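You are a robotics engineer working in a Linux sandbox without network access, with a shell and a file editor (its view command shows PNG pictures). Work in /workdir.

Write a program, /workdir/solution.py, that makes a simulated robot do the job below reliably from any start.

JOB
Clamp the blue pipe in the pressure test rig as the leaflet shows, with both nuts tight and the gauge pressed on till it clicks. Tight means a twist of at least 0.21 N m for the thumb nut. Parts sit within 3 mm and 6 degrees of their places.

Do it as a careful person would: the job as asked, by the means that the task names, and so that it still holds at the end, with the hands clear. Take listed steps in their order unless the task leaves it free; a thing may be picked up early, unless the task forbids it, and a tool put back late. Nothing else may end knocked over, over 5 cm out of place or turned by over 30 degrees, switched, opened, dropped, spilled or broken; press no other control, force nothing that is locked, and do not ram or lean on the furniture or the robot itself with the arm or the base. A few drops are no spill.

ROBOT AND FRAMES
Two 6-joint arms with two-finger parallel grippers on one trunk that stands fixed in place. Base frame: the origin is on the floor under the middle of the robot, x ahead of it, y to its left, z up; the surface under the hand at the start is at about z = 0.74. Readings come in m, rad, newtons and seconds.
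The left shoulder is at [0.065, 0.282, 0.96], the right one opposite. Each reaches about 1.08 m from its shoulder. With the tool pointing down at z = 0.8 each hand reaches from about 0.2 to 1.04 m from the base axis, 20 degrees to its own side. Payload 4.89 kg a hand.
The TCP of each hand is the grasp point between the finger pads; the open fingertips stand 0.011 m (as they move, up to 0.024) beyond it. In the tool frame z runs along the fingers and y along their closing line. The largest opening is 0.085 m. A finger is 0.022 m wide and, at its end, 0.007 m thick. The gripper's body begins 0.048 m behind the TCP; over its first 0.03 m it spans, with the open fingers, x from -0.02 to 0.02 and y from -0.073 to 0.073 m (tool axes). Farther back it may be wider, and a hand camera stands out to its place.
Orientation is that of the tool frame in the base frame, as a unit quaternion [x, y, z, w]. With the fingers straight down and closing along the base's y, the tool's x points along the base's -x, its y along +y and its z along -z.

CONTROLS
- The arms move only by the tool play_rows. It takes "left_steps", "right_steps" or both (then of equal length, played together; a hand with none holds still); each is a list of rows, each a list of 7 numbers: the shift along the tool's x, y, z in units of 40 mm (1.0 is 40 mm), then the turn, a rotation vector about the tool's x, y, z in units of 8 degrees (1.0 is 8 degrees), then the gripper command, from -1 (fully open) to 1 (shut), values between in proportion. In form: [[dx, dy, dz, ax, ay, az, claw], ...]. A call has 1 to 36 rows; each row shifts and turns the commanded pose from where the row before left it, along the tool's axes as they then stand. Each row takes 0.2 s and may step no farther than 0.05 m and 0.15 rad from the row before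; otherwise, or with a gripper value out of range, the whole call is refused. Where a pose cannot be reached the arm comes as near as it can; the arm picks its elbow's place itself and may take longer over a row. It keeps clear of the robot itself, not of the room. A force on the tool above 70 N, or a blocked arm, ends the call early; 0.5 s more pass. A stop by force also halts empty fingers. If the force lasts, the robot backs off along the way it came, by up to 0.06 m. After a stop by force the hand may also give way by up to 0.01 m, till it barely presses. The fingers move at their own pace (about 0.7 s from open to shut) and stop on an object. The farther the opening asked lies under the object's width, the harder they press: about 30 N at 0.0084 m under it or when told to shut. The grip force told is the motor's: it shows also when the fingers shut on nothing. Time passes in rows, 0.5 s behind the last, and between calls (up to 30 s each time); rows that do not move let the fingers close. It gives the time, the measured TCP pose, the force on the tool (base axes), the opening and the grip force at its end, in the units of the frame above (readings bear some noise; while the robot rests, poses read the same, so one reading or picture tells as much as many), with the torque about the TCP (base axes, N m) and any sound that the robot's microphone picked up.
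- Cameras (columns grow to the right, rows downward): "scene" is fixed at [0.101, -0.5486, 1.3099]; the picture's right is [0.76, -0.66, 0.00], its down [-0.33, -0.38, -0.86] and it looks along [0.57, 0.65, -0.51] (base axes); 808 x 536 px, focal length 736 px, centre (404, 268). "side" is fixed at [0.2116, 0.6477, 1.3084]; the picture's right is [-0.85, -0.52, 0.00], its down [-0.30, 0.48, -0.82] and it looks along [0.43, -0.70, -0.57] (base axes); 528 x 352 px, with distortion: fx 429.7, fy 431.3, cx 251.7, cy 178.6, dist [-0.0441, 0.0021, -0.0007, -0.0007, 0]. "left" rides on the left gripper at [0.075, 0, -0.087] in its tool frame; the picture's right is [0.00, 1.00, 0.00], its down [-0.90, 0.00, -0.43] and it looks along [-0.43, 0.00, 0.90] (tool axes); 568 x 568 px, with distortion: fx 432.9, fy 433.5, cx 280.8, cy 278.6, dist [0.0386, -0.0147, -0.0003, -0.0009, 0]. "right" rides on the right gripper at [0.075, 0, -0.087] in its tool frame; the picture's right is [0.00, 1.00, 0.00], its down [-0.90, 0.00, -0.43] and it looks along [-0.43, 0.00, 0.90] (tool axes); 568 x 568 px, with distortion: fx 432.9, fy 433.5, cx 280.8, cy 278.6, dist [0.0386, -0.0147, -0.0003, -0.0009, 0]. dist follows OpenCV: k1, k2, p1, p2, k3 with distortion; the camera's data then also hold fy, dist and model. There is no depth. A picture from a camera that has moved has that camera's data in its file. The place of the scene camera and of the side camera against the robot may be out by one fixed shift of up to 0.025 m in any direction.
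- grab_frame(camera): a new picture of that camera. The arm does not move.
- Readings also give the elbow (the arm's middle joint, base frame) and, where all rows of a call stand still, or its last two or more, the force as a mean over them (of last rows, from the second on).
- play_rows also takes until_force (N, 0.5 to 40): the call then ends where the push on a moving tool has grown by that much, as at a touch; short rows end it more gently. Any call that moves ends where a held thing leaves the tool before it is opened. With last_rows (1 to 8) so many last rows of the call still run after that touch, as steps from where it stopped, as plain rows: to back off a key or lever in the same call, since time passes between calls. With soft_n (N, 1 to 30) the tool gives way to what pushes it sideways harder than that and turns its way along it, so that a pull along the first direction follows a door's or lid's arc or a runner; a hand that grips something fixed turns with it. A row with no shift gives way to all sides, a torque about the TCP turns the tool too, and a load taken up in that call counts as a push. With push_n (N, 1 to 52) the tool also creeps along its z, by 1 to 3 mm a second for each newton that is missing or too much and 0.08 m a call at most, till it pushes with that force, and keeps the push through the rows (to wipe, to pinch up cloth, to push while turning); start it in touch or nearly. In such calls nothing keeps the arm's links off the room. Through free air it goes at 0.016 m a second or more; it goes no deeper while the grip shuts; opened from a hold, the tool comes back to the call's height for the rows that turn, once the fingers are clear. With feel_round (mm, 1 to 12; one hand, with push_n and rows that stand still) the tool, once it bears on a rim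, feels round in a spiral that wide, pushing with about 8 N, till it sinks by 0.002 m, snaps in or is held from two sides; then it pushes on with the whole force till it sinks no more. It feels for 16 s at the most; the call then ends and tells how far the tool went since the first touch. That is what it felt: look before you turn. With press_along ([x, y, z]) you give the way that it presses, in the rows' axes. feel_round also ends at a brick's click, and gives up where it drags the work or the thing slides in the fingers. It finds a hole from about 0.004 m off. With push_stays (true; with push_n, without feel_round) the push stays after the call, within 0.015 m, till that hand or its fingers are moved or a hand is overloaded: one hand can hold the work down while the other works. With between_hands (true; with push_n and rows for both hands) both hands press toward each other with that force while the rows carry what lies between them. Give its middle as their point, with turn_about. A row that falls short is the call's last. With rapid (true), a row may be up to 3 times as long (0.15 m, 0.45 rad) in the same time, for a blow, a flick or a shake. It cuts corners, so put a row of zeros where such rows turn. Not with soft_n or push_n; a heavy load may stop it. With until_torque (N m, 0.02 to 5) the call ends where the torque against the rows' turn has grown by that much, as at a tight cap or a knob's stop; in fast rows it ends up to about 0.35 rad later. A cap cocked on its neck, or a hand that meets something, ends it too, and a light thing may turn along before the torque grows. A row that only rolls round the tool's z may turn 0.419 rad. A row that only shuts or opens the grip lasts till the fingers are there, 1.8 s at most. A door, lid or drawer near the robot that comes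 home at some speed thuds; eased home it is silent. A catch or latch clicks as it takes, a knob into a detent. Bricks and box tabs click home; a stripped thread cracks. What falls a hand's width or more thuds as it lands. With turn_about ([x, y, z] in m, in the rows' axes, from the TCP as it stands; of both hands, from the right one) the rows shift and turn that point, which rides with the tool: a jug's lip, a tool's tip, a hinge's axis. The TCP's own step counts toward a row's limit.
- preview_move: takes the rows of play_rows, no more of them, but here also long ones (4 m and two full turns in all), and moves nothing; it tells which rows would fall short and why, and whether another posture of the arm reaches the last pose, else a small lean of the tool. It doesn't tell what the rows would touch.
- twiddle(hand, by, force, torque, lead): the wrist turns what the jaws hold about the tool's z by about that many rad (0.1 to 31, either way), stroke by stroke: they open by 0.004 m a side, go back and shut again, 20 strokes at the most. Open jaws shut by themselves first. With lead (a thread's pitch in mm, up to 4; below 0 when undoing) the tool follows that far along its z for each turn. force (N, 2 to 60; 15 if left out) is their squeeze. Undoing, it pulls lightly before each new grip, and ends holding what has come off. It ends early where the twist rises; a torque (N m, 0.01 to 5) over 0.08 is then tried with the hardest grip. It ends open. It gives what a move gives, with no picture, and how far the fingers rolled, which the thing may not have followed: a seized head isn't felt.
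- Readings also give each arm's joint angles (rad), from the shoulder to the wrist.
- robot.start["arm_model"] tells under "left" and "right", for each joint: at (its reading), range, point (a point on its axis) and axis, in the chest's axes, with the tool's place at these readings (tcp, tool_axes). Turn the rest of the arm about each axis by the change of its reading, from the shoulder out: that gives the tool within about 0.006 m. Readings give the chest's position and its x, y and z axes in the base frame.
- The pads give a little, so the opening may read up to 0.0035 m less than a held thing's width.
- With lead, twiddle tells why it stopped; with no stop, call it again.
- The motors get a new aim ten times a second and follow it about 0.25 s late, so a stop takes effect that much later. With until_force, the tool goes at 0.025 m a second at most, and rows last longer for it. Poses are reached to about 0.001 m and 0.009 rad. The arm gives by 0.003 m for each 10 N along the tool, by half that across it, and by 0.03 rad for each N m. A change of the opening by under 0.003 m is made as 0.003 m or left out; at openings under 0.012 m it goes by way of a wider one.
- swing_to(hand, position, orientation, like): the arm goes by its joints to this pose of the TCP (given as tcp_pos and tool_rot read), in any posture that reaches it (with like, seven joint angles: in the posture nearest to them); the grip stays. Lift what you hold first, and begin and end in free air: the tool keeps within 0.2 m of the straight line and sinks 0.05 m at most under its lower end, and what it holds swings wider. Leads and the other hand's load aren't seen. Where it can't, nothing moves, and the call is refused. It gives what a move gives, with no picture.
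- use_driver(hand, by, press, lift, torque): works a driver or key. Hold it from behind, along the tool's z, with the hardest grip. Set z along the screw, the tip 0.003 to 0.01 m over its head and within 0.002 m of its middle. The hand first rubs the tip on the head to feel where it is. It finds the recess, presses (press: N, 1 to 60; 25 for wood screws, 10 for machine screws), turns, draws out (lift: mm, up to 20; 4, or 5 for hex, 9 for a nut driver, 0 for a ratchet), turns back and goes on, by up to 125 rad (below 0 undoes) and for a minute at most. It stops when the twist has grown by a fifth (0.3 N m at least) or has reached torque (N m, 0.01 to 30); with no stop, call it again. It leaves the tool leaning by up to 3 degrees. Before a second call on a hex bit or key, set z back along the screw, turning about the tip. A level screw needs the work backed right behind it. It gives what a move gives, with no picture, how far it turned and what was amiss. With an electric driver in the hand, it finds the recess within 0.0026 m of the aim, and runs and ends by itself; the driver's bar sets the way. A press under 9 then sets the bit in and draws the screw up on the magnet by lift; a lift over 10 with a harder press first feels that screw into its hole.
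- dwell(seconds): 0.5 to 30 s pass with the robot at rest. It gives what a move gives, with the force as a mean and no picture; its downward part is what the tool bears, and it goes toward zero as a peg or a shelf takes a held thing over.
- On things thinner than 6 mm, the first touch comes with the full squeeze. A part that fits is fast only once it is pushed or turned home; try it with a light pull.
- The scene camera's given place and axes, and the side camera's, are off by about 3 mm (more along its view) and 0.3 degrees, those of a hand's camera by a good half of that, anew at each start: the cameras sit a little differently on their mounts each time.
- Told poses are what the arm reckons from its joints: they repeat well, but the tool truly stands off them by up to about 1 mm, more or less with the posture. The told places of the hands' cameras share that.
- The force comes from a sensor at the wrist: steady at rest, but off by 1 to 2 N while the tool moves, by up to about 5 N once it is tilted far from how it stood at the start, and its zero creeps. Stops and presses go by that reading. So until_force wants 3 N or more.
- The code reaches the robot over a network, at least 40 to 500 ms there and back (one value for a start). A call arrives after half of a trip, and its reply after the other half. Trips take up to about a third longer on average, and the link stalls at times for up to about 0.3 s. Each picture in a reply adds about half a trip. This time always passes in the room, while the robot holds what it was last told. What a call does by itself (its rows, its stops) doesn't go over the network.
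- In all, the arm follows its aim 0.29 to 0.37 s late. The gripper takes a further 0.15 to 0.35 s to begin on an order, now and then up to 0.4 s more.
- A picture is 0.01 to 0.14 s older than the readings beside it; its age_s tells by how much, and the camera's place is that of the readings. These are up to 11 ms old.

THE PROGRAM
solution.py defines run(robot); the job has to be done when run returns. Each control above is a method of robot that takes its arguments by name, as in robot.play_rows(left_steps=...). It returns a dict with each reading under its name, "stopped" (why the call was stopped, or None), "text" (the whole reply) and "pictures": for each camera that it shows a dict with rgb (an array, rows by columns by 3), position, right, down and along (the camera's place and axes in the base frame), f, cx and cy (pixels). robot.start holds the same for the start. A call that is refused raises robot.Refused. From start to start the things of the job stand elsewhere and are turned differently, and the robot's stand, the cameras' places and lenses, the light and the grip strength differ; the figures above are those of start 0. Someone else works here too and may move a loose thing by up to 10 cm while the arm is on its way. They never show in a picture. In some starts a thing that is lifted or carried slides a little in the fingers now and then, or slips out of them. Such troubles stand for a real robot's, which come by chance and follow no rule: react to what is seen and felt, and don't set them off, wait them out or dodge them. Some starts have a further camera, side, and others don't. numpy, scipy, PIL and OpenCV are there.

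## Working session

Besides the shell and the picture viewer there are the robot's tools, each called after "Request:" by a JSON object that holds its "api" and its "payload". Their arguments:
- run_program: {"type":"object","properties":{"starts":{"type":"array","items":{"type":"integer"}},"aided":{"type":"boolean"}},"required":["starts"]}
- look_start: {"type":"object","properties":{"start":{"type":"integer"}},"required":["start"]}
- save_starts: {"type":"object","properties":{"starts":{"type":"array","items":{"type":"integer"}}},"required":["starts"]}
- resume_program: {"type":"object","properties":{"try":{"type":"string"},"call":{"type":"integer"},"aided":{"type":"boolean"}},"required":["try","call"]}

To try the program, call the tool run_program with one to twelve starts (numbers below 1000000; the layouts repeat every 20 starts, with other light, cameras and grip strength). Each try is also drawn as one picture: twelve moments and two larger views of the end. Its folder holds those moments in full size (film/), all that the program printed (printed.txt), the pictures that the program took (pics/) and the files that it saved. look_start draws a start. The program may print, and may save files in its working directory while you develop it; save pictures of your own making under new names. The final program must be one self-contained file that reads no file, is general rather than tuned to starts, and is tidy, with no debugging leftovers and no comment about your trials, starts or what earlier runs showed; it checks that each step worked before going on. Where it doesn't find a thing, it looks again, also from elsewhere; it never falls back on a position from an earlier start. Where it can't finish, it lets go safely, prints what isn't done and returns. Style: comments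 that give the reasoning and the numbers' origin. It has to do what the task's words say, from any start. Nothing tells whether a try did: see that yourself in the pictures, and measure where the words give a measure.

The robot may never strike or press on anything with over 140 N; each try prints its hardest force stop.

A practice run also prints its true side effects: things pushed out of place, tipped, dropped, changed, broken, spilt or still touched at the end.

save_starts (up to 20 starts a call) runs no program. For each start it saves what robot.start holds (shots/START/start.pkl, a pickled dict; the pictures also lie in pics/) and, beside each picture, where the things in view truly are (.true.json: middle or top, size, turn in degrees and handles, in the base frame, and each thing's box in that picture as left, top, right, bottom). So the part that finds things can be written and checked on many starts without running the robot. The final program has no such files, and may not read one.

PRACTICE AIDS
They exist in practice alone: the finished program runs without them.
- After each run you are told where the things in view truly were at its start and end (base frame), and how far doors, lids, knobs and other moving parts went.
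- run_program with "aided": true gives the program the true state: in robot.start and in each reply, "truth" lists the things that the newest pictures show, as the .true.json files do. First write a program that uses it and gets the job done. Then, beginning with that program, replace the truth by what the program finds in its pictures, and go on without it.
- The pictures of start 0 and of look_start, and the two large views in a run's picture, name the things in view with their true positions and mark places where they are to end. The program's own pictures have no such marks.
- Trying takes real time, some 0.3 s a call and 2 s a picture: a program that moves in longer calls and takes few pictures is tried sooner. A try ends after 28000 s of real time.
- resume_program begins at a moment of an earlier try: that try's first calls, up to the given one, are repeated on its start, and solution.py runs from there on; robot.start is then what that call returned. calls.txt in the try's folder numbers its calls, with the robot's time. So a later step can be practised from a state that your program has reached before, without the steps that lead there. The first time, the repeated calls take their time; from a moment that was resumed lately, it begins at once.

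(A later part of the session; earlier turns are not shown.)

```bash
cd /workdir && ls src dev && cat build.sh && wc -l src/*.py && cat src/a_geometry.py src/b_shapes.py
```

```text
dev:
drops.py
e1.py
e10.py
e2.py
e3.py
e4.py
e5.py
e6.py
e7.py
e8.py
e9.py
lg.py
lib0.py
lib1.py
mkresume.py
mock.py
mock2.py
mont.py
mount_check.py
nuts.py
p0.py
rect.py
show.py
sub.py
tl.py
v0.py
v1.py

src:
a_geometry.py
b_shapes.py
c_vision.py
d_hand.py
e_grips.py
f_bench.py
g_job.py
z_debug.py
z_drop.py
z_exp.py
z_ringonly.py
z_state.py
z_torque.py
#!/bin/sh
cd /workdir/src; cat a_geometry.py b_shapes.py c_vision.py d_hand.py e_grips.py f_bench.py g_job.py $@ > ../solution.py
   69 src/a_geometry.py
  158 src/b_shapes.py
  356 src/c_vision.py
  192 src/d_hand.py
   90 src/e_grips.py
  140 src/f_bench.py
  354 src/g_job.py
   86 src/z_debug.py
   24 src/z_drop.py
   11 src/z_exp.py
    4 src/z_ringonly.py
   15 src/z_state.py
   18 src/z_torque.py
 1517 total
from collections import namedtuple
from contextlib import suppress
from functools import partial
from itertools import product

import cv2
import numpy as np
from scipy.ndimage import map_coordinates
from scipy.signal import detrend
from scipy.spatial import cKDTree
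from scipy.spatial.transform import Rotation

MM = 0.001
TABLE = 0.74


class Mishap(Exception):
    """One attempt went wrong; after a new look another may do."""


class GiveUp(Exception):
    """The job can't be finished."""


def pose(at=(0, 0, 0), yaw=0.0, pitch=0.0):
    """A 4 x 4 pose: pitched about its y, then turned about the vertical."""
    out = np.eye(4)
    out[:3, :3] = Rotation.from_euler("ZY", [yaw, pitch]).as_matrix()
    out[:3, 3] = at
    return out


def shifted(frame, by):
    """The pose moved along the base's axes."""
    return pose(by) @ frame


def at_height(frame, z):
    return shifted(frame, (0, 0, z - frame[2, 3]))


def carry(frame, points):
    """Points given in a frame, as seen from outside it."""
    return points @ frame[:3, :3].T + frame[:3, 3]


def yaw_of(frame):
    """Heading of a frame, read from its y axis, which pitching leaves level."""
    return np.arctan2(-frame[0, 1], frame[1, 1])


def pitch_of(frame):
    """Pitch of a frame whose y axis is level."""
    return np.arctan2(-frame[2, 0], frame[2, 2])


def wrap(angle, period=2 * np.pi):
    return (angle + period / 2) % period - period / 2


def apart(a, b):
    """Level distance between two poses."""
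    return np.hypot(*(a[:2, 3] - b[:2, 3]))


def tilt_of(frame):
    return np.arccos(np.clip(frame[2, 2], -1, 1))


# What a surface looks like. PLAIN is the table's own grey, which bare metal shares; ANY tells nothing.
PLAIN, RED, BLUE, BRASS, DARK, WHITE, METAL, ANY = range(8)


class Solid:
    """An upright cylinder (size: its radius) or box (its half sides) with round holes (x, radius); given in mm."""

    def __init__(self, colour, low, high, size, at=(0, 0), holes=()):
        self.colour, self.low, self.high = colour, low * MM, high * MM
        self.round = np.isscalar(size)
        self.size = np.multiply(size, MM)
        self.at = np.multiply(at, MM)
        self.holes = [(x * MM, radius * MM) for x, radius in holes]

    def hit(self, eye, ray):
        """How far each ray goes till it meets the solid; infinite if it misses. Both come axis by axis."""
        x, y = eye[0] - float(self.at[0]), eye[1] - float(self.at[1])

        def slab(low, high, start, way):
            a, b = (low - start) / way, (high - start) / way
            return np.minimum(a, b), np.maximum(a, b)

        def tube(x, radius):
            square = ray[0] * ray[0] + ray[1] * ray[1]
            middle = -(x * ray[0] + y * ray[1]) / square
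            half = np.sqrt(middle * middle - (x * x + y * y - radius * radius) / square)
            return middle - half, middle + half

        with np.errstate(all="ignore"):
            spans = [slab(self.low, self.high, eye[2], ray[2])]
            if self.round:
                spans.append(tube(x, float(self.size)))
            else:
                spans += [slab(-half, half, start, way) for half, start, way in zip(self.size.tolist(), (x, y), ray)]
            enter, leave = spans[0]
            for first, last in spans[1:]:
                enter, leave = np.maximum(enter, first), np.minimum(leave, last)
            for along, radius in self.holes:
                first, last = tube(x - along, radius)
                enter = np.where((first < enter) & (enter < last), last, enter)
            return np.where((enter < leave) & (leave > 0), enter, np.inf)

    def outline(self, eye, pitch):
        """Points `pitch` apart on all edges that could show from the eye, and the edges' directions there."""
        pieces = []

        def line(start, end):
            count = max(1, int(np.linalg.norm(np.subtract(end, start)) / pitch))
            way = np.subtract(end, start)
            pieces.append((start + np.outer((np.arange(count) + 0.5) / count, way), np.tile(way, (count, 1))))

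        for along, radius in self.holes + [(0, self.size)] * self.round:
            angle = np.linspace(0, 2 * np.pi, max(12, int(2 * np.pi * radius / pitch)), endpoint=False)
            cos, sin = np.cos(angle), np.sin(angle)
            for z in (self.low, self.high):
                pieces.append((np.c_[along + radius * cos, radius * sin, z + 0 * cos], np.c_[-sin, cos, 0 * cos]))
        if self.round:
            x, y = eye[:2] - self.at
            spread = np.arccos(min(1, self.size / np.hypot(x, y)))
            corners = [self.size * np.array([np.cos(a), np.sin(a)]) for a in np.arctan2(y, x) + (-spread, spread)]
        else:
            corners = [self.size * signs for signs in [(1, 1), (1, -1), (-1, -1), (-1, 1)]]
            for k in range(4):
                for z in (self.low, self.high):
                    line((*corners[k - 1], z), (*corners[k], z))
        for corner in corners:
            line((*corner, self.low), (*corner, self.high))
        points, ways = (np.vstack(part) for part in zip(*pieces))
        return points + (*self.at, 0), ways / np.linalg.norm(ways, axis=1, keepdims=True)

    def skin(self):
        """Points on the edges and, 12 mm apart, on a box's top and round a cylinder's side."""
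        points = [self.outline(np.array([1, 0, 0]), 6 * MM)[0]]
        if self.round:
            rim = points[0][points[0][:, 2] == self.low]
            points += [rim + (0, 0, rise) for rise in np.arange(12 * MM, self.high - self.low, 12 * MM)]
        else:
            x, y = np.meshgrid(*(np.arange(-half, half, 12 * MM) for half in self.size))
            points.append(np.c_[x.ravel(), y.ravel(), np.zeros(x.size)] + (*self.at, self.high))
        return np.vstack(points)


RODS = (-47, 47)
SHAPES = {
    "pads": [Solid(DARK, -10.9, 26.4, (11, 0.5), (-0.75, y)) for y in (-43.1, 43.1)],
    "base": [Solid(BLUE, 2, 17, (74.8, 41.8)), Solid(BLUE, 0, 18, (74, 41)), Solid(ANY, 18, 46, 20)]
            + [Solid(ANY, 18, 150, 4.5, (x, 0)) for x in RODS] + [Solid(METAL, 150, 179.7, 3.8, (x, 0)) for x in RODS],
    "ring": [Solid(DARK, 0.3, 9.8, 26.8, holes=[(0, 20)])],
    "pipe": [Solid(BLUE, 0.5, 109.6, 24.8, holes=[(0, 20.5)])],
    "plug": [Solid(METAL, 0, 14, 19.5), Solid(DARK, 14, 17.4, 27), Solid(METAL, 17.4, 22.3, 26.95), Solid(METAL, 22.3, 24, 24.5),
             Solid(BRASS, 24, 50.3, 4.7)],
    "bar": [Solid(RED, 0.9, 11.8, (63.5, 17.8), holes=[(-47, 5), (0, 6), (47, 5)])],
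    "nut": [Solid(BRASS, 0, 4.3, 9, holes=[(0, 4.2)]), Solid(BRASS, 4.3, 14.5, 13.78, holes=[(0, 4.2)])],
    "gauge": [Solid(BRASS, 0, 18, 10.5), Solid(BRASS, 18, 28, 7), Solid(DARK, 28, 49.9, 24.6), Solid(WHITE, 49, 50, 22.6)],
    "holder": [Solid(DARK, 0, 8, 30), Solid(ANY, 8, 22, 4.5)],
    "leaflet": [Solid(ANY, -3, -0.3, (153, 210), (104, 134)), Solid(METAL, -1, -0.2, (38, 65)), Solid(BLUE, -1, -0.1, (34, 60.5)),
                Solid(RED, -1, 0, (14.5, 51)), Solid(DARK, -1, 0.1, 20), Solid(BRASS, -1, 0.1, 10.5, (0, -38)),
                Solid(BRASS, -1, 0.1, 10.5, (0, 38))],
}
# The colour by which a thing is spotted, and the height and radius (mm) of the patch that has it.
MARKS = dict(base=([BLUE], 15, 65), leaflet=([BLUE], 0, 45), bar=([RED], 6, 38), pipe=([BLUE], 55, 35),
             gauge=([DARK, WHITE], 39, 24), holder=([DARK], 5, 30), ring=([DARK], 5, 20), plug=([BRASS], 38, 7), nut=([BRASS], 9, 14))
TWO_WAY = ("ring", "pipe", "bar")
SKINS = {kind: np.vstack([(0, 0, 0)] + [solid.skin() for solid in solids]) for kind, solids in SHAPES.items()}


def cast(solids, frames, eye, rays):
    """Depth and colour of what each ray meets, for a stack of poses of the solids."""
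    turns = frames[:, :3, :3].astype(np.float32)
    start = np.einsum("kji,kj->ik", turns, (eye - frames[:, :3, 3]).astype(np.float32))[:, :, None]
    ways = [turns[:, :, axis] @ rays.T.astype(np.float32) for axis in range(3)]
    depth = np.full(ways[0].shape, np.inf, np.float32)
    colour = np.full(depth.shape, PLAIN, np.int8)
    for solid in solids:
        reach = solid.hit(start, ways)
        colour[reach < depth] = solid.colour
        depth = np.minimum(depth, reach)
    return depth, colour


def fingertip(opening):
    """How far the fingertips stand beyond the TCP; they swing on 57 mm links."""
    return 0.0246 - 0.057 * (1 - np.sqrt(1 - ((opening / 2 - 0.0055) / 0.057) ** 2))


def fingers(opening):
    """Boxes in the hand's frame that cover, with a margin, what the hand hides from its camera."""
    half, tip = opening / 2 / MM, -fingertip(opening) / MM
    solids = [Solid(ANY, 60, 80, (22, 60))]
    for depth, inner, outer, low, high in [(12.5, half - 1, half + 9, tip - 1.5, tip + 40),
                                           (14, half, half + 16, tip + 20, tip + 50),
                                           (20, 0.7 * half, half + 22, tip + 42, 65),
                                           (18, half + 15, 0.8 * half + 45, tip + 48, 65)]:
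        solids += [Solid(ANY, low, high, (depth, (outer - inner) / 2), (0, sign * (inner + outer) / 2)) for sign in (-1, 1)]
    return solids


class Thing:
    """A shape at a pose. Its frame lies at the middle of its foot."""

    def __init__(self, kind, frame):
        self.kind, self.frame, self.solids = kind, frame, SHAPES[kind]

    def at(self, frame):
        return Thing(self.kind, frame)

    @property
    def skin(self):
        return carry(self.frame, SKINS[self.kind])

    @property
    def middle(self):
        return carry(self.frame, np.array([0, 0, SKINS[self.kind][:, 2].max() / 2]))

    def turned_over(self):
        return self.at(self.frame @ pose((0, 0, SKINS[self.kind][:, 2].max()), pitch=np.pi))
```

```bash
cd /workdir && cat src/c_vision.py
```

```text
# Hue of each paint as (red - green, blue - green) over brightness, once the table is made grey.
HUES = {RED: (0.72, -0.03), BLUE: (-0.16, 0.27), BRASS: (0.21, -0.43)}
BORDER = 8


def ramp(value, low, high):
    return np.clip((value - low) / (high - low), 0, 1)


def best_of(entries):
    """Of (thing, quality) pairs, the best."""
    return max(entries, key=lambda entry: entry[1], default=(None, 0.0))


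def twisted(frame, twist):
    """The pose shifted and turned about its own origin by six numbers in the outer axes."""
    out = shifted(frame, twist[:3])
    out[:3, :3] = Rotation.from_rotvec(twist[3:]).as_matrix() @ frame[:3, :3]
    return out


class View:
    """A hand camera's picture, freed of distortion and sorted into colours."""

    def __init__(self, picture, hand, frame, opening):
        self.hand, self.frame, self.fingers = hand, frame, fingers(opening)
        self.focal = np.array([picture["f"], picture["fy"]])
        self.centre = np.array([picture["cx"], picture["cy"]])
        lens = np.vstack([np.c_[np.diag(self.focal), self.centre], (0, 0, 1)])
        rgb = cv2.undistort(picture["rgb"], lens, np.array(picture["dist"], float)).astype(np.float32)
        self.size = np.array(rgb.shape[1::-1])
        pixels = rgb[::4, ::4].reshape(-1, 3)
        bright = pixels.max(axis=1)
        greyish = (np.ptp(pixels, axis=1) < 0.25 * bright) & (bright > 0.5 * np.percentile(bright, 90))
        self.rgb = cv2.GaussianBlur(rgb / np.median(pixels[greyish], axis=0), (0, 0), 0.8)
        bright = self.rgb.max(axis=2)
        hue = (self.rgb[..., [0, 2]] - self.rgb[..., [1]]) / (bright[..., None] + 0.1)
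        # `looks` says from 0 to 1 whether a pixel has a colour; `tints` keeps the shades, so thin edges show in it too.
        self.looks, self.tints = np.zeros((2, ANY + 1, *bright.shape), np.float32)
        for colour, (a, b) in HUES.items():
            share = (hue[..., 0] * a + hue[..., 1] * b) / (a * a + b * b)
            astray = abs(hue[..., 0] * b - hue[..., 1] * a) / (a * a + b * b)
            self.tints[colour] = share * ramp(astray, 0.4, 0.22)
            self.looks[colour] = ramp(self.tints[colour], 0.3, 0.6)
        neutral = ramp(np.hypot(hue[..., 0], hue[..., 1]), 0.2, 0.1)
        self.tints[WHITE] = np.log(bright + 0.1)
        self.tints[DARK] = -self.tints[WHITE]
        self.looks[DARK] = neutral * ramp(bright, 0.55, 0.38)
        self.looks[WHITE] = neutral * ramp(bright, 0.6, 1.1)
        around = cv2.medianBlur(np.clip(100 * bright[::8, ::8], 0, 255).astype(np.uint8), 21)
        around = cv2.resize(around, bright.shape[::-1]) / 100
        self.looks[PLAIN] = (neutral - self.looks[DARK]) * ramp(bright / (around + 0.01), 1.25, 1.1)
        self.looks[METAL] = neutral - 0.5 * self.looks[DARK]

    @property
    def camera(self):
        return self.frame @ self.hand.mount

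    @property
    def eye(self):
        return self.camera[:3, 3]

    def project(self, points):
        """Pixels and depths of points in the base frame."""
        local = carry(np.linalg.inv(self.camera), points)
        return local[..., :2] / np.maximum(local[..., 2:], 0.01) * self.focal + self.centre, local[..., 2]

    def rays(self, pixels):
        return np.c_[(pixels - self.centre) / self.focal, np.ones(len(pixels))] @ self.camera[:3, :3].T

    def inside(self, pixels):
        return np.all((pixels >= BORDER) & (pixels < self.size - BORDER), axis=-1)

    def expect(self, things, pixels):
        """Depth and colour that the fingers and these things should give at these pixels."""
        rays = self.rays(pixels)
        depth, colour = cast(self.fingers, self.frame[None], self.eye, rays)
        for thing in things:
            reach, paint = cast(thing.solids, thing.frame[None], self.eye, rays)
            depth, colour = np.minimum(reach, depth), np.where(reach < depth, paint, colour)
        return depth[0], colour[0]

    def window(self, middle, radius, count):
        """A grid of about count x count pixels over a ball."""
        pixel, depth = self.project(middle)
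        steps = np.linspace(-1, 1, count)
        grid = np.stack(np.meshgrid(steps, steps), axis=2).reshape(-1, 2) @ pose(yaw=0.3)[:2, :2]
        pixels = np.rint(pixel + grid[np.hypot(*grid.T) < 1] * self.focal * 1.2 * radius / max(depth, radius)).astype(int)
        return pixels[self.inside(pixels)]

    def patches(self, kind, others):
        """Middles of the patches of this kind's colour that the known things don't account for."""
        colours, _, radius = MARKS[kind]
        mask = self.looks[colours, ::2, ::2].max(axis=0) - self.looks[PLAIN, ::2, ::2] > 0.4
        mask = cv2.morphologyEx(mask.astype(np.uint8), cv2.MORPH_OPEN, np.ones((2, 2)))
        pixels = 2 * np.argwhere(mask)[:, ::-1]
        known = np.zeros_like(mask)
        known[mask > 0] = np.isin(self.expect(others, pixels)[1], [*colours, ANY]) | ~self.inside(pixels)
        mask[cv2.dilate(known, np.ones((5, 5))) > 0] = 0
        _, _, stats, middles = cv2.connectedComponentsWithStats(mask)
        depths = (TABLE - self.eye[2]) / np.minimum(self.rays(2 * middles[1:])[:, 2], -0.2)
        sizes = 4 * stats[1:, cv2.CC_STAT_AREA] * (depths / self.focal[0]) ** 2 / (np.pi * (radius * MM) ** 2)
        return [2 * middle for middle, size in zip(middles[1:], sizes) if 0.12 < size < 12]

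    def edges(self, thing, others, span):
        """Pair points on the thing's visible edges with the picture's edges up to `span` pixels to either side.

        Gives the points, the edges' normals in the picture, the pixels found and how sure each is."""
        pitch = max(1.5 * MM, 6 * np.linalg.norm(thing.frame[:3, 3] - self.eye) / self.focal[0])
        eye = carry(np.linalg.inv(thing.frame), self.eye)
        local, ways = (np.vstack(part) for part in zip(*(solid.outline(eye, pitch) for solid in thing.solids)))
        pixels, depth = self.project(carry(thing.frame, local))
        normals = (self.project(carry(thing.frame, local + 0.1 * MM * ways))[0] - pixels)[:, ::-1] * (1, -1)
        normals /= np.linalg.norm(normals, axis=1, keepdims=True) + 1e-9
        sides = [self.expect([thing, *others], pixels + sign * normals) for sign in (-1, 1)]
        # A surface that tells nothing, like the leaflet's print, still does as a background well behind the edge.
        (depth_a, colour_a), (depth_b, colour_b) = [(reach, np.where((colour == ANY) & (reach > depth + 0.015), PLAIN, colour)) for reach, colour in sides]
        keep = (self.inside(pixels) & (depth > 0.03) & (np.maximum(depth_a, depth_b) > depth - 1.5 * MM)
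                & (colour_a != colour_b) & (colour_a != ANY) & (colour_b != ANY))
        # The edge is told by the nearer side's colour, unless that is bare metal.
        by_a = np.where(depth_a < depth_b, ~np.isin(colour_a, (METAL, PLAIN)), np.isin(colour_b, (METAL, PLAIN)))
        telling = np.where(by_a, colour_a, colour_b)
        normals = np.where(by_a[:, None], normals, -normals)[keep]
        local, pixels, telling = local[keep], pixels[keep], telling[keep]
        steps = np.arange(-span - 2, span + 2.1, 0.5)
        x, y = np.moveaxis(pixels[:, None] + steps[:, None] * normals[:, None], 2, 0)
        rgb = np.stack([map_coordinates(self.rgb[..., k], [y, x], order=1, mode="nearest") for k in range(3)], axis=2)
        tint = map_coordinates(self.tints, [telling[:, None] + 0 * x, y, x], order=1, mode="nearest")
        slope = np.linalg.norm(rgb[:, 5:-3] - rgb[:, 3:-5], axis=2)
        ends = ramp(np.maximum(tint[:, :-8], tint[:, 2:-6]) - np.minimum(tint[:, 6:-2], tint[:, 8:]), 0.08, 0.35)
        ends[np.isin(telling, (METAL, PLAIN))] = 0.7
        steps = steps[4:-4]
        peak = (slope[:, 1:-1] >= slope[:, :-2]) & (slope[:, 1:-1] > slope[:, 2:])
        best = 1 + np.argmax(peak * (slope * ends / (1 + (steps / span) ** 2))[:, 1:-1], axis=1)
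        rows = np.arange(len(best))
        before, top, after = (slope[rows, best + k] for k in (-1, 0, 1))
        offset = steps[best] + np.clip(0.25 * (before - after) / np.minimum(before - 2 * top + after, -1e-6), -0.25, 0.25)
        sure = peak[rows, best - 1] * ends[rows, best] * ramp(top, 0.01, 0.04)
        return local, normals, pixels + offset[:, None] * normals, sure


def freedom(shift=(0, 0, 0), turn=(0, 0, 0), axes=np.eye(3)):
    """How far a fit may shift (mm) and turn (degrees) a pose along these axes: one twist to a column."""
    return np.kron(np.eye(2), axes) * np.r_[np.multiply(shift, MM), np.radians(turn)]


ON_TABLE = freedom((10, 10, 0), (0, 0, 10))
FIXED = freedom()


def fit(thing, views, others, free=ON_TABLE, spans=(8, 4, 3), mounting=FIXED):
    """Move a thing till its edges lie on the pictures' edges.

    The camera's mount is fitted along with it, as far as `mounting` lets it shift and turn about the TCP."""
    hand, start, mount = views[0].hand, thing.frame, views[0].hand.mount
    amounts = np.zeros(12)
    for span in spans:
        pairs = [view.edges(thing, others, span) for view in views]
        sure = np.concatenate([pair[3] for pair in pairs])
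        if len(sure) < 6:
            break
        for softness in np.geomspace(span / 2, max(0.7, span / 5), 4):
            misses, slopes = [], []
            for view, (local, normals, found, _) in zip(views, pairs):
                points = carry(thing.frame, local)
                pixels, depth = view.project(points)
                misses.append(np.sum((found - pixels) * normals, axis=1))
                pull = np.c_[normals * view.focal, -np.sum(normals * (pixels - view.centre), axis=1)] / depth[:, None]
                pull = pull @ view.camera[:3, :3].T
                axes = view.frame[:3, :3]
                slopes.append(np.c_[np.c_[pull, np.cross(points - thing.frame[:3, 3], pull)] @ free,
                                    -np.c_[pull @ axes, np.cross(points - view.frame[:3, 3], pull) @ axes] @ mounting])
            miss, slope = np.concatenate(misses), np.vstack(slopes)
            weight = sure / (1 + (miss / softness) ** 2) ** 2
            amounts += np.linalg.solve(slope.T * weight @ slope + np.eye(12), slope.T @ (weight * miss) - amounts)
            thing = thing.at(twisted(start, free @ amounts[:6]))
            hand.mount = twisted(np.eye(4), mounting @ amounts[6:]) @ mount
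    return thing


def bounds(thing):
    """Middle and radius of a ball round the thing's coloured solids."""
    colour, height, radius = MARKS[thing.kind]
    return carry(thing.frame, np.array([0, 0, height * MM])), max(1.7 * radius, 20 if thing.kind == "nut" else 40) * MM


def quality(thing, view, others):
    """From 0 to 1: the share of the thing's edges that show, times the share of its paint that does."""
    local, normals, found, sure = view.edges(thing, others, 3)
    pixels, depth = view.project(carry(thing.frame, local))
    edges = (sure > 0.3) & (np.linalg.norm(found - pixels, axis=1) < 0.8 + 0.4 * MM * view.focal[0] / depth)
    pixels = view.window(*bounds(thing), 70)
    depth, colour = cast(thing.solids, thing.frame[None], view.eye, view.rays(pixels))
    own = (depth[0] < view.expect(others, pixels)[0]) & np.isin(colour[0], MARKS[thing.kind][0])
    paint = view.looks[colour[0], pixels[:, 1], pixels[:, 0]][own]
    return edges.sum() / (len(edges) + 4) * paint.sum() / (len(paint) + 4)


def search(kind, view, pixel, views, others, fallen):
    """Poses in which a thing, spotted at this pixel, best accounts for the colours round it. Best first."""
    random = np.random.default_rng(0)
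    count = 400 if fallen else 60
    mark = np.array([0, 0, MARKS[kind][1] * MM])
    ray = view.rays(pixel[None])[0]
    turns = Rotation.from_euler("ZY", np.c_[random.uniform(-np.pi, np.pi, count), np.zeros(count)])
    if kind == "leaflet":
        turns = Rotation.from_euler("ZY", np.c_[random.normal(0, 0.2, count), np.full(count, -np.pi / 3)])
    grounds = np.full(count, TABLE)
    if fallen:
        turns = Rotation.from_euler("ZY", np.c_[random.uniform(-np.pi, np.pi, count), random.uniform(0, np.pi, count)])
        turns = turns * Rotation.from_euler("Z", random.uniform(-np.pi, np.pi, (count, 1)))
        behind = view.expect(others, pixel[None])[0][0]
        grounds[::2] = max(TABLE, view.eye[2] + behind * ray[2])

    def lowest(turns):
        return (turns.as_matrix()[:, 2] @ SKINS[kind].T).min(axis=1)

    heights = grounds + turns.apply(mark)[:, 2] - lowest(turns)
    marks = view.eye + np.outer((heights - view.eye[2]) / ray[2], ray)
    radius = bounds(Thing(kind, pose()))[1]
    samples = []
    for other in views:
        pixels = other.window(marks.mean(axis=0), 1.3 * radius + np.ptp(marks[:, 2]) / 3, 46)
        depth, colour = other.expect(others, pixels)
        looks = other.looks[:, pixels[:, 1], pixels[:, 0]]
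        gain = (looks - looks[colour, np.arange(len(pixels))]) * (colour != ANY)
        gain[ANY] = 0
        samples.append((other.eye, other.rays(pixels), depth, gain))
    for spread in np.geomspace(0.3, 0.03, 7 if fallen else 5):
        fresh = np.arange(count)[:, None] >= count // 10
        marks = marks + random.normal(0, spread * MARKS[kind][2] * MM, (count, 3)) * fresh
        turns = Rotation.from_rotvec(random.normal(0, spread, (count, 3)) * (fallen, fallen, 1) * fresh) * turns
        frames = np.tile(np.eye(4), (count, 1, 1))
        frames[:, :3, :3] = turns.as_matrix()
        frames[:, :3, 3] = np.c_[(marks - turns.apply(mark))[:, :2], grounds - lowest(turns)]
        scores = np.zeros(count)
        for eye, rays, depth, gain in samples:
            reach, colour = cast(SHAPES[kind], frames, eye, rays)
            scores += np.sum(gain[colour, np.arange(len(rays))] * (reach < depth), axis=1)
        order = np.argsort(-scores)
        kept = np.tile(order[:count // 10], 10)
        marks, turns, grounds = marks[kept], turns[kept], grounds[kept]
    return frames[order]


def showing(views, point):
    """The views that show a point past the fingers, those that have it nearest their free middle first."""
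    ranked = []
    for view in views:
        pixel, depth = view.project(point)
        if depth > 0.05 and view.inside(pixel) and np.isinf(view.expect([], pixel[None])[0][0]):
            ranked.append((depth * (1 + np.linalg.norm(pixel / view.size - (0.5, 0.35))), view))
    return [view for _, view in sorted(ranked, key=lambda entry: entry[0])]


def is_level(thing):
    return abs(thing.frame[2, 2]) > 0.9999


def levelled(thing, flipped, ground):
    """The thing about its middle turned upright, or upside down, and set on the table."""
    upright = thing.at(pose((*thing.middle[:2], ground), np.arctan2(thing.frame[1, 0], thing.frame[0, 0])))
    return upright.turned_over() if flipped else upright


def judge(thing, views, others):
    """Quality of a match over the views that frame the thing, each allowed the millimetre by which the arm is off."""
    skin = thing.skin
    skin = skin[np.linalg.norm(skin - bounds(thing)[0], axis=1) < 1.1 * bounds(thing)[1]]
    framed = np.array([ramp(view.inside(view.project(skin)[0]).mean(), 0.3, 0.8) for view in views])
    qualities = [quality(fit(thing, [view], others, freedom((0.3, 0.3, 0.3)), (3,)), view, others) for view in views]
    return framed @ qualities / max(1, framed.sum())


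def collar_up(nut, view):
    """Whether a nut that was fitted upright is upside down: its outline is the same, but its top is no even face.

    Along a radius, grain makes the brightness waver by 1 or 2 %; the collar, by 4 % from 0.33 m and 11 % from 0.15 m."""
    radii = np.arange(5.5, 12, 0.5)
    angles = np.radians(np.arange(0, 360, 6))[:, None]
    face = np.stack(np.broadcast_arrays(radii * np.cos(angles), radii * np.sin(angles), 14.5), axis=2) * MM
    x, y = np.moveaxis(view.project(carry(nut.frame, face))[0], 2, 0)
    bright = map_coordinates(view.rgb.sum(axis=2), [y, x], order=1, mode="nearest").reshape(12, 5, -1).mean(axis=1)
    wavering = detrend(np.log(bright + 0.01)).std(axis=1)
    return np.median(wavering) * np.linalg.norm(nut.middle - view.eye) > 0.007


def either_way_up(thing, views, others):
    """A level thing fitted upright or upside down, whichever suits, and its quality."""
    ground = thing.skin[:, 2].min()
    levels = [fit(levelled(thing, flipped, ground), views, others, spans=(12, 6, 3, 3))
              for flipped in ((False,) if thing.kind in TWO_WAY else (False, True))]
    if thing.kind == "nut":
        levels = [levels[round(np.mean([collar_up(levels[0], view) for view in views]))]]
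    return best_of((level, judge(level, views, others)) for level in levels)


def match(kind, view, pixel, views, others, fallen):
    """The best pose of a thing spotted at a pixel, and its quality."""
    frames = search(kind, view, pixel, views[:2], others, fallen)
    if not fallen:
        thing = fit(Thing(kind, frames[0]), views, others, spans=(6, 3))
        return thing, judge(thing, views, others)
    distinct = []
    for frame in frames[:100]:
        if len(distinct) < 4 and all(frame[:3, 2] @ other[:3, 2] < 0.9 for other in distinct):
            distinct.append(frame)
    tilted = [fit(Thing(kind, frame), views, others, freedom((5, 5, 1), (8, 8, 8)), (8, 5, 3)) for frame in distinct]
    thing, score = best_of((thing, judge(thing, views, others)) for thing in tilted)
    ground = carry(frames[0], SKINS[kind])[:, 2].min()
    level, level_score = either_way_up(levelled(thing, False, ground), views, others)
    # A free pose always fits a little better than a level one, the more so the less it differs from it.
    if level_score > score - (0.3 if abs(thing.frame[2, 2]) > 0.985 else 0.12):
        return level, level_score
    if kind in TWO_WAY and thing.frame[2, 2] < 0:
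        thing = thing.turned_over()
    return thing, score


def find(kind, views, others, fallen=False):
    """Matches for a kind of thing among all that the known things leave unexplained, each with its quality."""
    tried = []
    for view in views:
        for pixel in view.patches(kind, others):
            ray = view.rays(pixel[None])[0]
            spot = view.eye + ray * (TABLE + (44 if kind == "leaflet" else MARKS[kind][1]) * MM - view.eye[2]) / ray[2]
            if not (0.15 < spot[0] < 1.1 and abs(spot[1]) < 0.75 and ray[2] < 0):
                continue
            if any(np.linalg.norm(spot - other) < max(0.4 * MARKS[kind][2], 6) * MM for other in tried):
                continue
            tried.append(spot)
            yield match(kind, view, pixel, showing(views, spot)[:3] or [view], others, fallen)


def caught(thing, views, others):
    """The best match for a part that is on its seat or has caught up to 32 mm over it, and its quality."""
    fits = [fit(thing.at(shifted(thing.frame, (0, 0, rise * MM))), views, others, freedom((3, 3, 5), (8, 8, 1)), (10, 6, 4, 3))
            for rise in range(0, 33, 8)]
    return best_of((found, judge(found, views, others)) for found in fits)


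def in_fingers(thing, view, others):
    """A held thing fitted where it was, or where it may have slid or swung to between the pads, and its quality.

    One picture tells a shift better than a swing, so a swing has to earn its place: 0.015 of quality a degree."""
    axes = view.frame[:3, :3]
    pads = view.frame @ pose((0, 0, -15 * MM))
    best = (thing, 0.0)
    for swing, x, z in product((0, -12, 12, -25, 25), (0, -6, 6), (0, -7, 7)):
        if best[1] > min(0.65, 0.9 - 0.015 * abs(swing)):
            break
        start = pads @ pose((x * MM, 0, z * MM), 0, np.radians(swing)) @ np.linalg.inv(pads) @ thing.frame
        found = fit(thing.at(start), [view], others, freedom((3, 0.5, 3), (0, 0.1 * abs(swing), 0), axes), (10, 6, 3, 3))
        swung = np.degrees(tilt_of(np.linalg.inv(thing.frame) @ found.frame))
        best = best_of([best, (found, quality(found, view, others) - 0.015 * swung)])
    return best
```

```bash
cd /workdir && cat src/d_hand.py src/e_grips.py
```

```text
# The hand's frame here is the tool frame stood upright: z up the fingers, x away from the camera.
UPRIGHT = np.diag([-1.0, 1.0, -1.0])
WIDEST = 0.085


def hand_boxes(opening):
    """The hand as boxes (back, front, half width, underside): fingers, links, body, cable bracket, camera and its arm."""
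    half, tip = opening / 2 / MM, -fingertip(opening) / MM
    return MM * np.array([(-11, 11, half + 8, tip), (-14, 14, half + 15, tip + 22), (-20, 20, half + 24, 20),
                          (-20, 20, 63 + half / 4, 40), (28, 53, 16, 83), (-98, -62, 13, 82), (-62, -30, 6, 95)])


class Hand:
    """One arm, driven in poses of the base frame."""

    def __init__(self, robot, side):
        self.robot, self.side = robot, side
        self.sign = 1 if side == "left" else -1
        self.shoulder = np.array(robot.start["chest position"]) + robot.start["arm_model"][side]["point"][0]
        self.reply = robot.start
        self.aim = self.measured()
        self.opening = min(WIDEST, self.read("grip_width"))
        # The camera as the robot's data give it: 75 mm out, 87 mm up, looking 25.5 degrees inward. Refined by sight.
        self.mount = pose((-0.075, 0, 0.087), 0, np.radians(180 - 25.5)) @ pose(yaw=np.pi / 2)
        self.calibrated = False
        self.load = None  # the held thing, posed in the hand's frame
        self.heard = ""

    def read(self, name):
        return self.reply[f"{self.side}_{name}"]

    def measured(self):
        frame = pose(self.read("tcp_pos"))
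        frame[:3, :3] = Rotation.from_quat(self.read("tool_rot")).as_matrix() @ UPRIGHT
        return frame

    def held(self, frame):
        """The load as it would stand with the hand at this pose."""
        return self.load.at(frame @ self.load.frame)

    def heading(self, at):
        """Direction of the arm's plane when the wrist is at this place, 0.133 m to its inner side."""
        x, y = at[:2] - self.shoulder[:2]
        return np.arctan2(y, x) + self.sign * np.arcsin(min(1, 0.133 / np.hypot(x, y)))

    def wrist(self, frame):
        """The wrist's joints by the arm's model: 0.242 m up the tool, then 0.1 m back, then 0.133 m aside."""
        centre = frame[:3, 3] + 0.242 * frame[:3, 2]
        aside = pose(yaw=self.heading(centre))[:3, 1]
        back = np.cross(frame[:3, 2], aside)
        second = centre + 0.1 * back / np.linalg.norm(back)
        return np.array([centre, second, second + self.sign * 0.133 * aside])

    def spare_reach(self, frame):
        """What is left of the 0.817 m of upper arm and forearm."""
        return 0.817 - np.linalg.norm(self.wrist(frame)[2] - self.shoulder)

    def roll(self, frame):
        """How far the last joint is rolled from its middle; it ends at 3.05 rad either way."""
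        centre, second, _ = self.wrist(frame)
        x, y, _ = (second - centre) @ frame[:3, :3]
        return np.arctan2(y, -x)

    def facing(self, at, roll=0.0):
        """The upright pose at a place with this roll."""
        return pose(at, self.heading(np.asarray(at)) + roll)

    def within_reach(self, frame):
        """The pose, drawn towards the shoulder till the elbow keeps a slight bend."""
        inward = (self.shoulder - frame[:3, 3]) * (1, 1, 0)
        for _ in range(100):
            if self.spare_reach(frame) > 0.012:
                break
            frame = shifted(frame, 0.004 * inward / np.linalg.norm(inward))
        return frame

    def clearance(self, frame, opening, points):
        """Least distance between these points and the hand, coming along its fingers, or its wrist."""
        x, y, z = carry(np.linalg.inv(frame), points).T
        back, front, side, under = hand_boxes(opening).T[:, :, None]
        boxes = np.maximum(0, np.maximum(back - x, x - front)) ** 2 + np.maximum(0, abs(y) - side) ** 2 + np.maximum(0, under - z) ** 2
        flange = np.maximum(0, np.hypot(x, y) - 0.038) ** 2 + np.maximum(0, 0.085 - z) ** 2
        joints = np.linalg.norm(points[:, None] - self.wrist(frame), axis=2) - 0.065
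        return min(np.sqrt(min(boxes.min(), flange.min())), joints.min())

    def lowest(self, frame, opening):
        """Height of the lowest corner of the hand or its wrist."""
        back, front, side, under = hand_boxes(opening).T
        x, y, z, height = frame[2]
        boxes = height + np.minimum(x * back, x * front) - abs(y) * side + z * under
        return min(boxes.min(), height + 0.085 * z - 0.038 * np.hypot(x, y), self.wrist(frame)[:, 2].min() - 0.065)

    def _path(self, goal, step):
        """Poses from the aim to the goal; the roll goes round by the joint's middle, never by its end."""
        ends = (self.aim, goal)
        yaws = [self.heading(end[:3, 3]) + self.roll(end) for end in ends]
        first, last = (Rotation.from_matrix((pose(yaw=-yaw) @ end)[:3, :3]) for yaw, end in zip(yaws, ends))
        lean = (first.inv() * last).as_rotvec()
        way = goal[:3, 3] - self.aim[:3, 3]
        turn = abs(yaws[1] - yaws[0]) + np.linalg.norm(lean)
        poses = []
        for share in np.linspace(0, 1, 2 + int(max(np.linalg.norm(way) / step, turn / 0.14))):
            frame = pose(self.aim[:3, 3] + share * way, yaws[0] + share * (yaws[1] - yaws[0]))
            frame[:3, :3] = frame[:3, :3] @ (first * Rotation.from_rotvec(share * lean)).as_matrix()
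            poses.append(frame)
        return poses

    def _call(self, control, **arguments):
        try:
            self.reply = getattr(self.robot, control)(**arguments)
        except self.robot.Refused as refusal:
            raise Mishap(f"{control} was refused: {refusal}") from None
        self.heard += " ".join(line for line in self.reply["text"].split("\n") if line.startswith("heard"))

    def _play(self, rows, **options):
        claw = float(np.clip(1 - 2 * self.opening / WIDEST, -1, 1))
        self._call("play_rows", **{f"{self.side}_steps": [[*map(float, row), claw] for row in rows]}, **options)

    def move(self, goal, step=0.04, rest=0, **options):
        """Go straight to a pose, `step` m a row, with `rest` still rows after. Tells whether it got there."""
        poses = self._path(goal, step)
        rows = []
        for before, after in zip(poses, poses[1:]):
            change = np.linalg.inv(before) @ after
            turn = Rotation.from_matrix(change[:3, :3]).as_rotvec(degrees=True)
            rows.append([*(UPRIGHT @ change[:3, 3] / 0.04), *(UPRIGHT @ turn / 8)])
        rows += [[0] * 6] * rest
        for first in range(0, len(rows), 36):
            self._play(rows[first:first + 36], **options)
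            if self.reply["stopped"] or "out of reach" in self.reply["text"]:
                self._note_stop(poses[0], goal)
                return False
        self.aim = self.measured() if "push_n" in options else goal
        return True

    def _note_stop(self, start, goal):
        """After a touch the robot's aim stays on the line, as far as the tool got; else it is where the tool is."""
        self.aim = self.measured()
        if "on the row's line" in self.reply["text"] and np.allclose(start[:3, :3], goal[:3, :3], atol=0.002):
            way = goal[:3, 3] - start[:3, 3]
            self.aim = shifted(start, way * ((self.aim[:3, 3] - start[:3, 3]) @ way) / (way @ way))

    def go(self, goal, **options):
        """Move through what should be free air; more gently with a load."""
        while not self.move(goal, **{"step": 0.025 if self.load else 0.04, **options}):
            why = (self.reply["stopped"] or "out of reach").split(": ")[-1].split(";")[0]
            # Fingertips that have pressed on something count to the robot as holding it.
            if self.load or "left the tool" not in why:
                raise Mishap(f"the {self.side} arm was stopped: {why}")

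    def take_bearings(self):
        """Rows count from the robot's own aim, which a stop leaves a little off the one kept here.

        At rest in free air the tool is within a millimetre of that aim, so go half way to where it is."""
        now = self.measured()
        turn = Rotation.from_matrix(now[:3, :3] @ self.aim[:3, :3].T).as_rotvec()
        self.aim = twisted(self.aim, 0.5 * np.r_[(now - self.aim)[:3, 3], turn])

    def settle(self, goal):
        """Come down to a pose in free air closely. Joint friction leaves up to 1 mm; most of
        that is taken out on the last 4 mm down, in which the joints keep their way of turning."""
        point = self.load.frame[:3, 3] if self.load else np.zeros(3)
        for rise in (4, 2, 0):
            self.go(shifted(goal, (0, 0, rise * MM)), step=0.015)
            error = carry(self.measured(), point) - carry(self.aim, point)
            if rise and np.hypot(*error[:2]) > 0.4 * MM:
                self.aim = shifted(self.aim, 0.7 * error)

    def grip(self, opening):
        self.opening = opening
        self._play([[0] * 6])
        return self.read("grip_width")

    def force(self):
        """The force on the tool, as a mean over three still rows."""
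        self._play([[0] * 6] * 3)
        return np.array(self.read("mean force"))

    def twiddle(self, **options):
        """Turn what is between the fingers. Gives the angle and whether the torque asked was reached."""
        self._call("twiddle", hand=self.side, **options)
        self.aim, self.opening = self.measured(), self.read("grip_width")
        stopped = self.reply["stopped"]
        if stopped and "twist" not in stopped:
            raise Mishap(stopped)
        return self.reply["fingers rolled"], bool(stopped)

    def look(self):
        picture = self.robot.grab_frame(camera=self.side)["pictures"][self.side]
        return View(picture, self, self.measured(), self.read("grip_width"))


# In mm: the TCP over the foot in an upright grip, the width then held and the opening to come down with; height and
# width of the waist, where a fallen part is taken; the foot over the table as the part meets the rig, as it is let go
# and as it sits; and the push (N) that brings it there.
Part = namedtuple("Part", "grip width opening waist girth entry released seated push")
PARTS = dict(ring=Part(28.4, 8.5, 22, 5, 54, 46, 42, 18, 6), pipe=Part(100, 48.5, 75, 80, 49, 46, 28, 28, 12),
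             plug=Part(53.5, 9.6, 40, 19, 54, 138, 124, 124, 10), bar=Part(26, 36, 60, 6, 36, 180, 148, 148, 8),
             nut=Part(28.5, 27.5, 55, 10, 27.5, 180, 167, 167, 5), gauge=Part(49, 49.5, 75, 39, 49.5, 176, 162, 162, 8))
# Camera down, the camera would meet the table beyond 42 degrees; camera up, the wrist beyond 55.
PITCHES = np.radians([0, -15, 15, -30, 30, -36, 42, -42, 48, 55])
TURNS = np.radians(np.arange(0, 360, 15))

# `hold` is the hand's pose in the thing's frame, once the pads have swung the thing by `skew`.
# The widths (m) are to come with, to ask for and to expect.
Grip = namedtuple("Grip", "thing hold opening asked width bonus skew", defaults=[np.eye(4)])


def upright_grips(thing):
    """Grips along the part's own axis, in which it can go straight on to the rig. The ring is pinched by its wall."""
    part = PARTS[thing.kind]
    hold = pose((0, 21.8 * MM * (thing.kind == "ring"), part.grip * MM))
    if tilt_of(thing.frame) < np.radians(40):
        for turn in (0, np.pi) if thing.kind == "bar" else TURNS:
            for opening, bonus in [(part.opening, 16), (part.width + 12, 10)]:
                yield Grip(thing.at(thing.frame @ pose(yaw=turn)), hold, opening * MM, 0, part.width * MM, bonus * MM)


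def slanted_grips(thing):
    """Grips across the waist with a level closing line: pitching the hand then stands the part up or lays it down."""
    part = PARTS[thing.kind]
    # The rubber ring is held well enough when squeezed by 10 mm.
    asked, width = (44, 44) if thing.kind == "ring" else (0, part.girth)
    for way_up in (thing, thing.turned_over()) if thing.kind in TWO_WAY else (thing,):
        x, y, z = way_up.frame[2, :3]
        for turn in (0, np.pi) if thing.kind == "bar" else TURNS if abs(z) > 0.99 else np.arctan2(y, x) + (0, np.pi):
            turned = way_up.at(way_up.frame @ pose(yaw=turn))
            for pitch in PITCHES:
                about = pose((0, 0, part.waist * MM), 0, pitch - pitch_of(turned.frame))
                # The pads reach past the waist by `bite`, and may sit off their middle to keep a corner off the table.
                for bite, off in [(12, 0), (7, 0), (4, 0), (4, 3), (4, -3), (2, 9), (2, -9)]:
                    hold = about @ pose((off * MM, 0, fingertip(width * MM) - bite * MM))
                    yield Grip(turned, hold, min(part.girth + 20, 80) * MM, asked * MM, width * MM, (bite - abs(off)) * MM)


def wall_grips(ring):
    """Pinches of the highest stretch of wall, for a ring that hangs on the rig. The pads swing it level and square."""
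    part, wall = PARTS["ring"], np.array([0, 21.8, 5]) * MM
    spots = [carry(ring.frame @ pose(yaw=turn), wall) for turn in TURNS]
    for spot, swivel, side, pitch in product(spots, np.radians([0, -15, 15, -30, 30]), (1, -1), np.radians([0, -20, 20, -35, 35])):
        lower = max(other[2] for other in spots) - spot[2]
        if lower < 4 * MM:
            x, y, _ = side * (spot - ring.middle)
            squared = pose(spot, np.arctan2(-x, y) + swivel) @ pose(-wall * (1, side, 1))
            hold = pose(wall * (1, side, 1), 0, pitch) @ pose((0, 0, fingertip(0) - 2 * MM))
            yield Grip(ring, hold, part.opening * MM, 0, 0.01, -lower - 0.01 * abs(swivel), np.linalg.inv(ring.frame) @ squared)


def merit(hand, frame, grip, points):
    """How well the hand fits at a pose, as room (m) less a little for roll and lean; -inf if it doesn't fit.

    A hand stays within 0.3 m of its own side, clear of the other, parked one."""
    if (hand.lowest(frame, grip.width) < TABLE + MM or hand.spare_reach(frame) < 0.015 or abs(hand.roll(frame)) > 2.8
            or min(hand.sign * frame[1, 3], hand.sign * hand.wrist(frame)[0, 1]) < -0.3):
        return -np.inf
    room = hand.clearance(frame, grip.opening, points)
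    return min(room, 0.015) + grip.bonus - 0.002 * abs(hand.roll(frame)) - 0.01 * tilt_of(frame) if room > 1.5 * MM else -np.inf


def resting(hand, grip, lying, points):
    """Where and how the gripped part is best set down, upright or lying; None if the hand can't.

    The place is the one with most room on the middle of the table, which both hands reach."""
    pitches = [pitch for pitch in ((np.pi / 2, -np.pi / 2) if lying else (0,))
               if PITCHES.min() - 0.05 < wrap(pitch + pitch_of(grip.hold)) < PITCHES.max() + 0.05]
    if not pitches:
        return None
    spots = np.mgrid[0.44:0.73:0.02, -0.24:0.25:0.02].reshape(2, -1).T
    room = cKDTree(points[:, :2]).query(spots)[0]
    spot = spots[np.argmax(np.minimum(room, 0.18) - 0.1 * np.linalg.norm(spots - (0.58, 0), axis=1))]
    best = (-np.inf, None)
    for yaw in TURNS[::2]:
        thing = grip.thing.at(pose((*spot, 0), yaw, pitches[0]))
        frame = at_height(thing.frame, TABLE - thing.skin[:, 2].min())
        # Slanted fingertips can't get right down round a flat part; that may be let go 3 or 4 mm over the table.
        score = merit(hand, shifted(frame @ grip.hold, (0, 0, 4 * MM * (thing.kind in ("ring", "nut")))), grip, points)
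        if lying:  # the next grip, leaning towards the part's top, has to fit too
            score += merit(hand, pose((*spot, TABLE + 0.04), yaw + np.pi * (pitches[0] < 0), np.radians(50)), grip, points)
        best = max(best, (score, frame), key=lambda entry: entry[0])
    return best[1]
```

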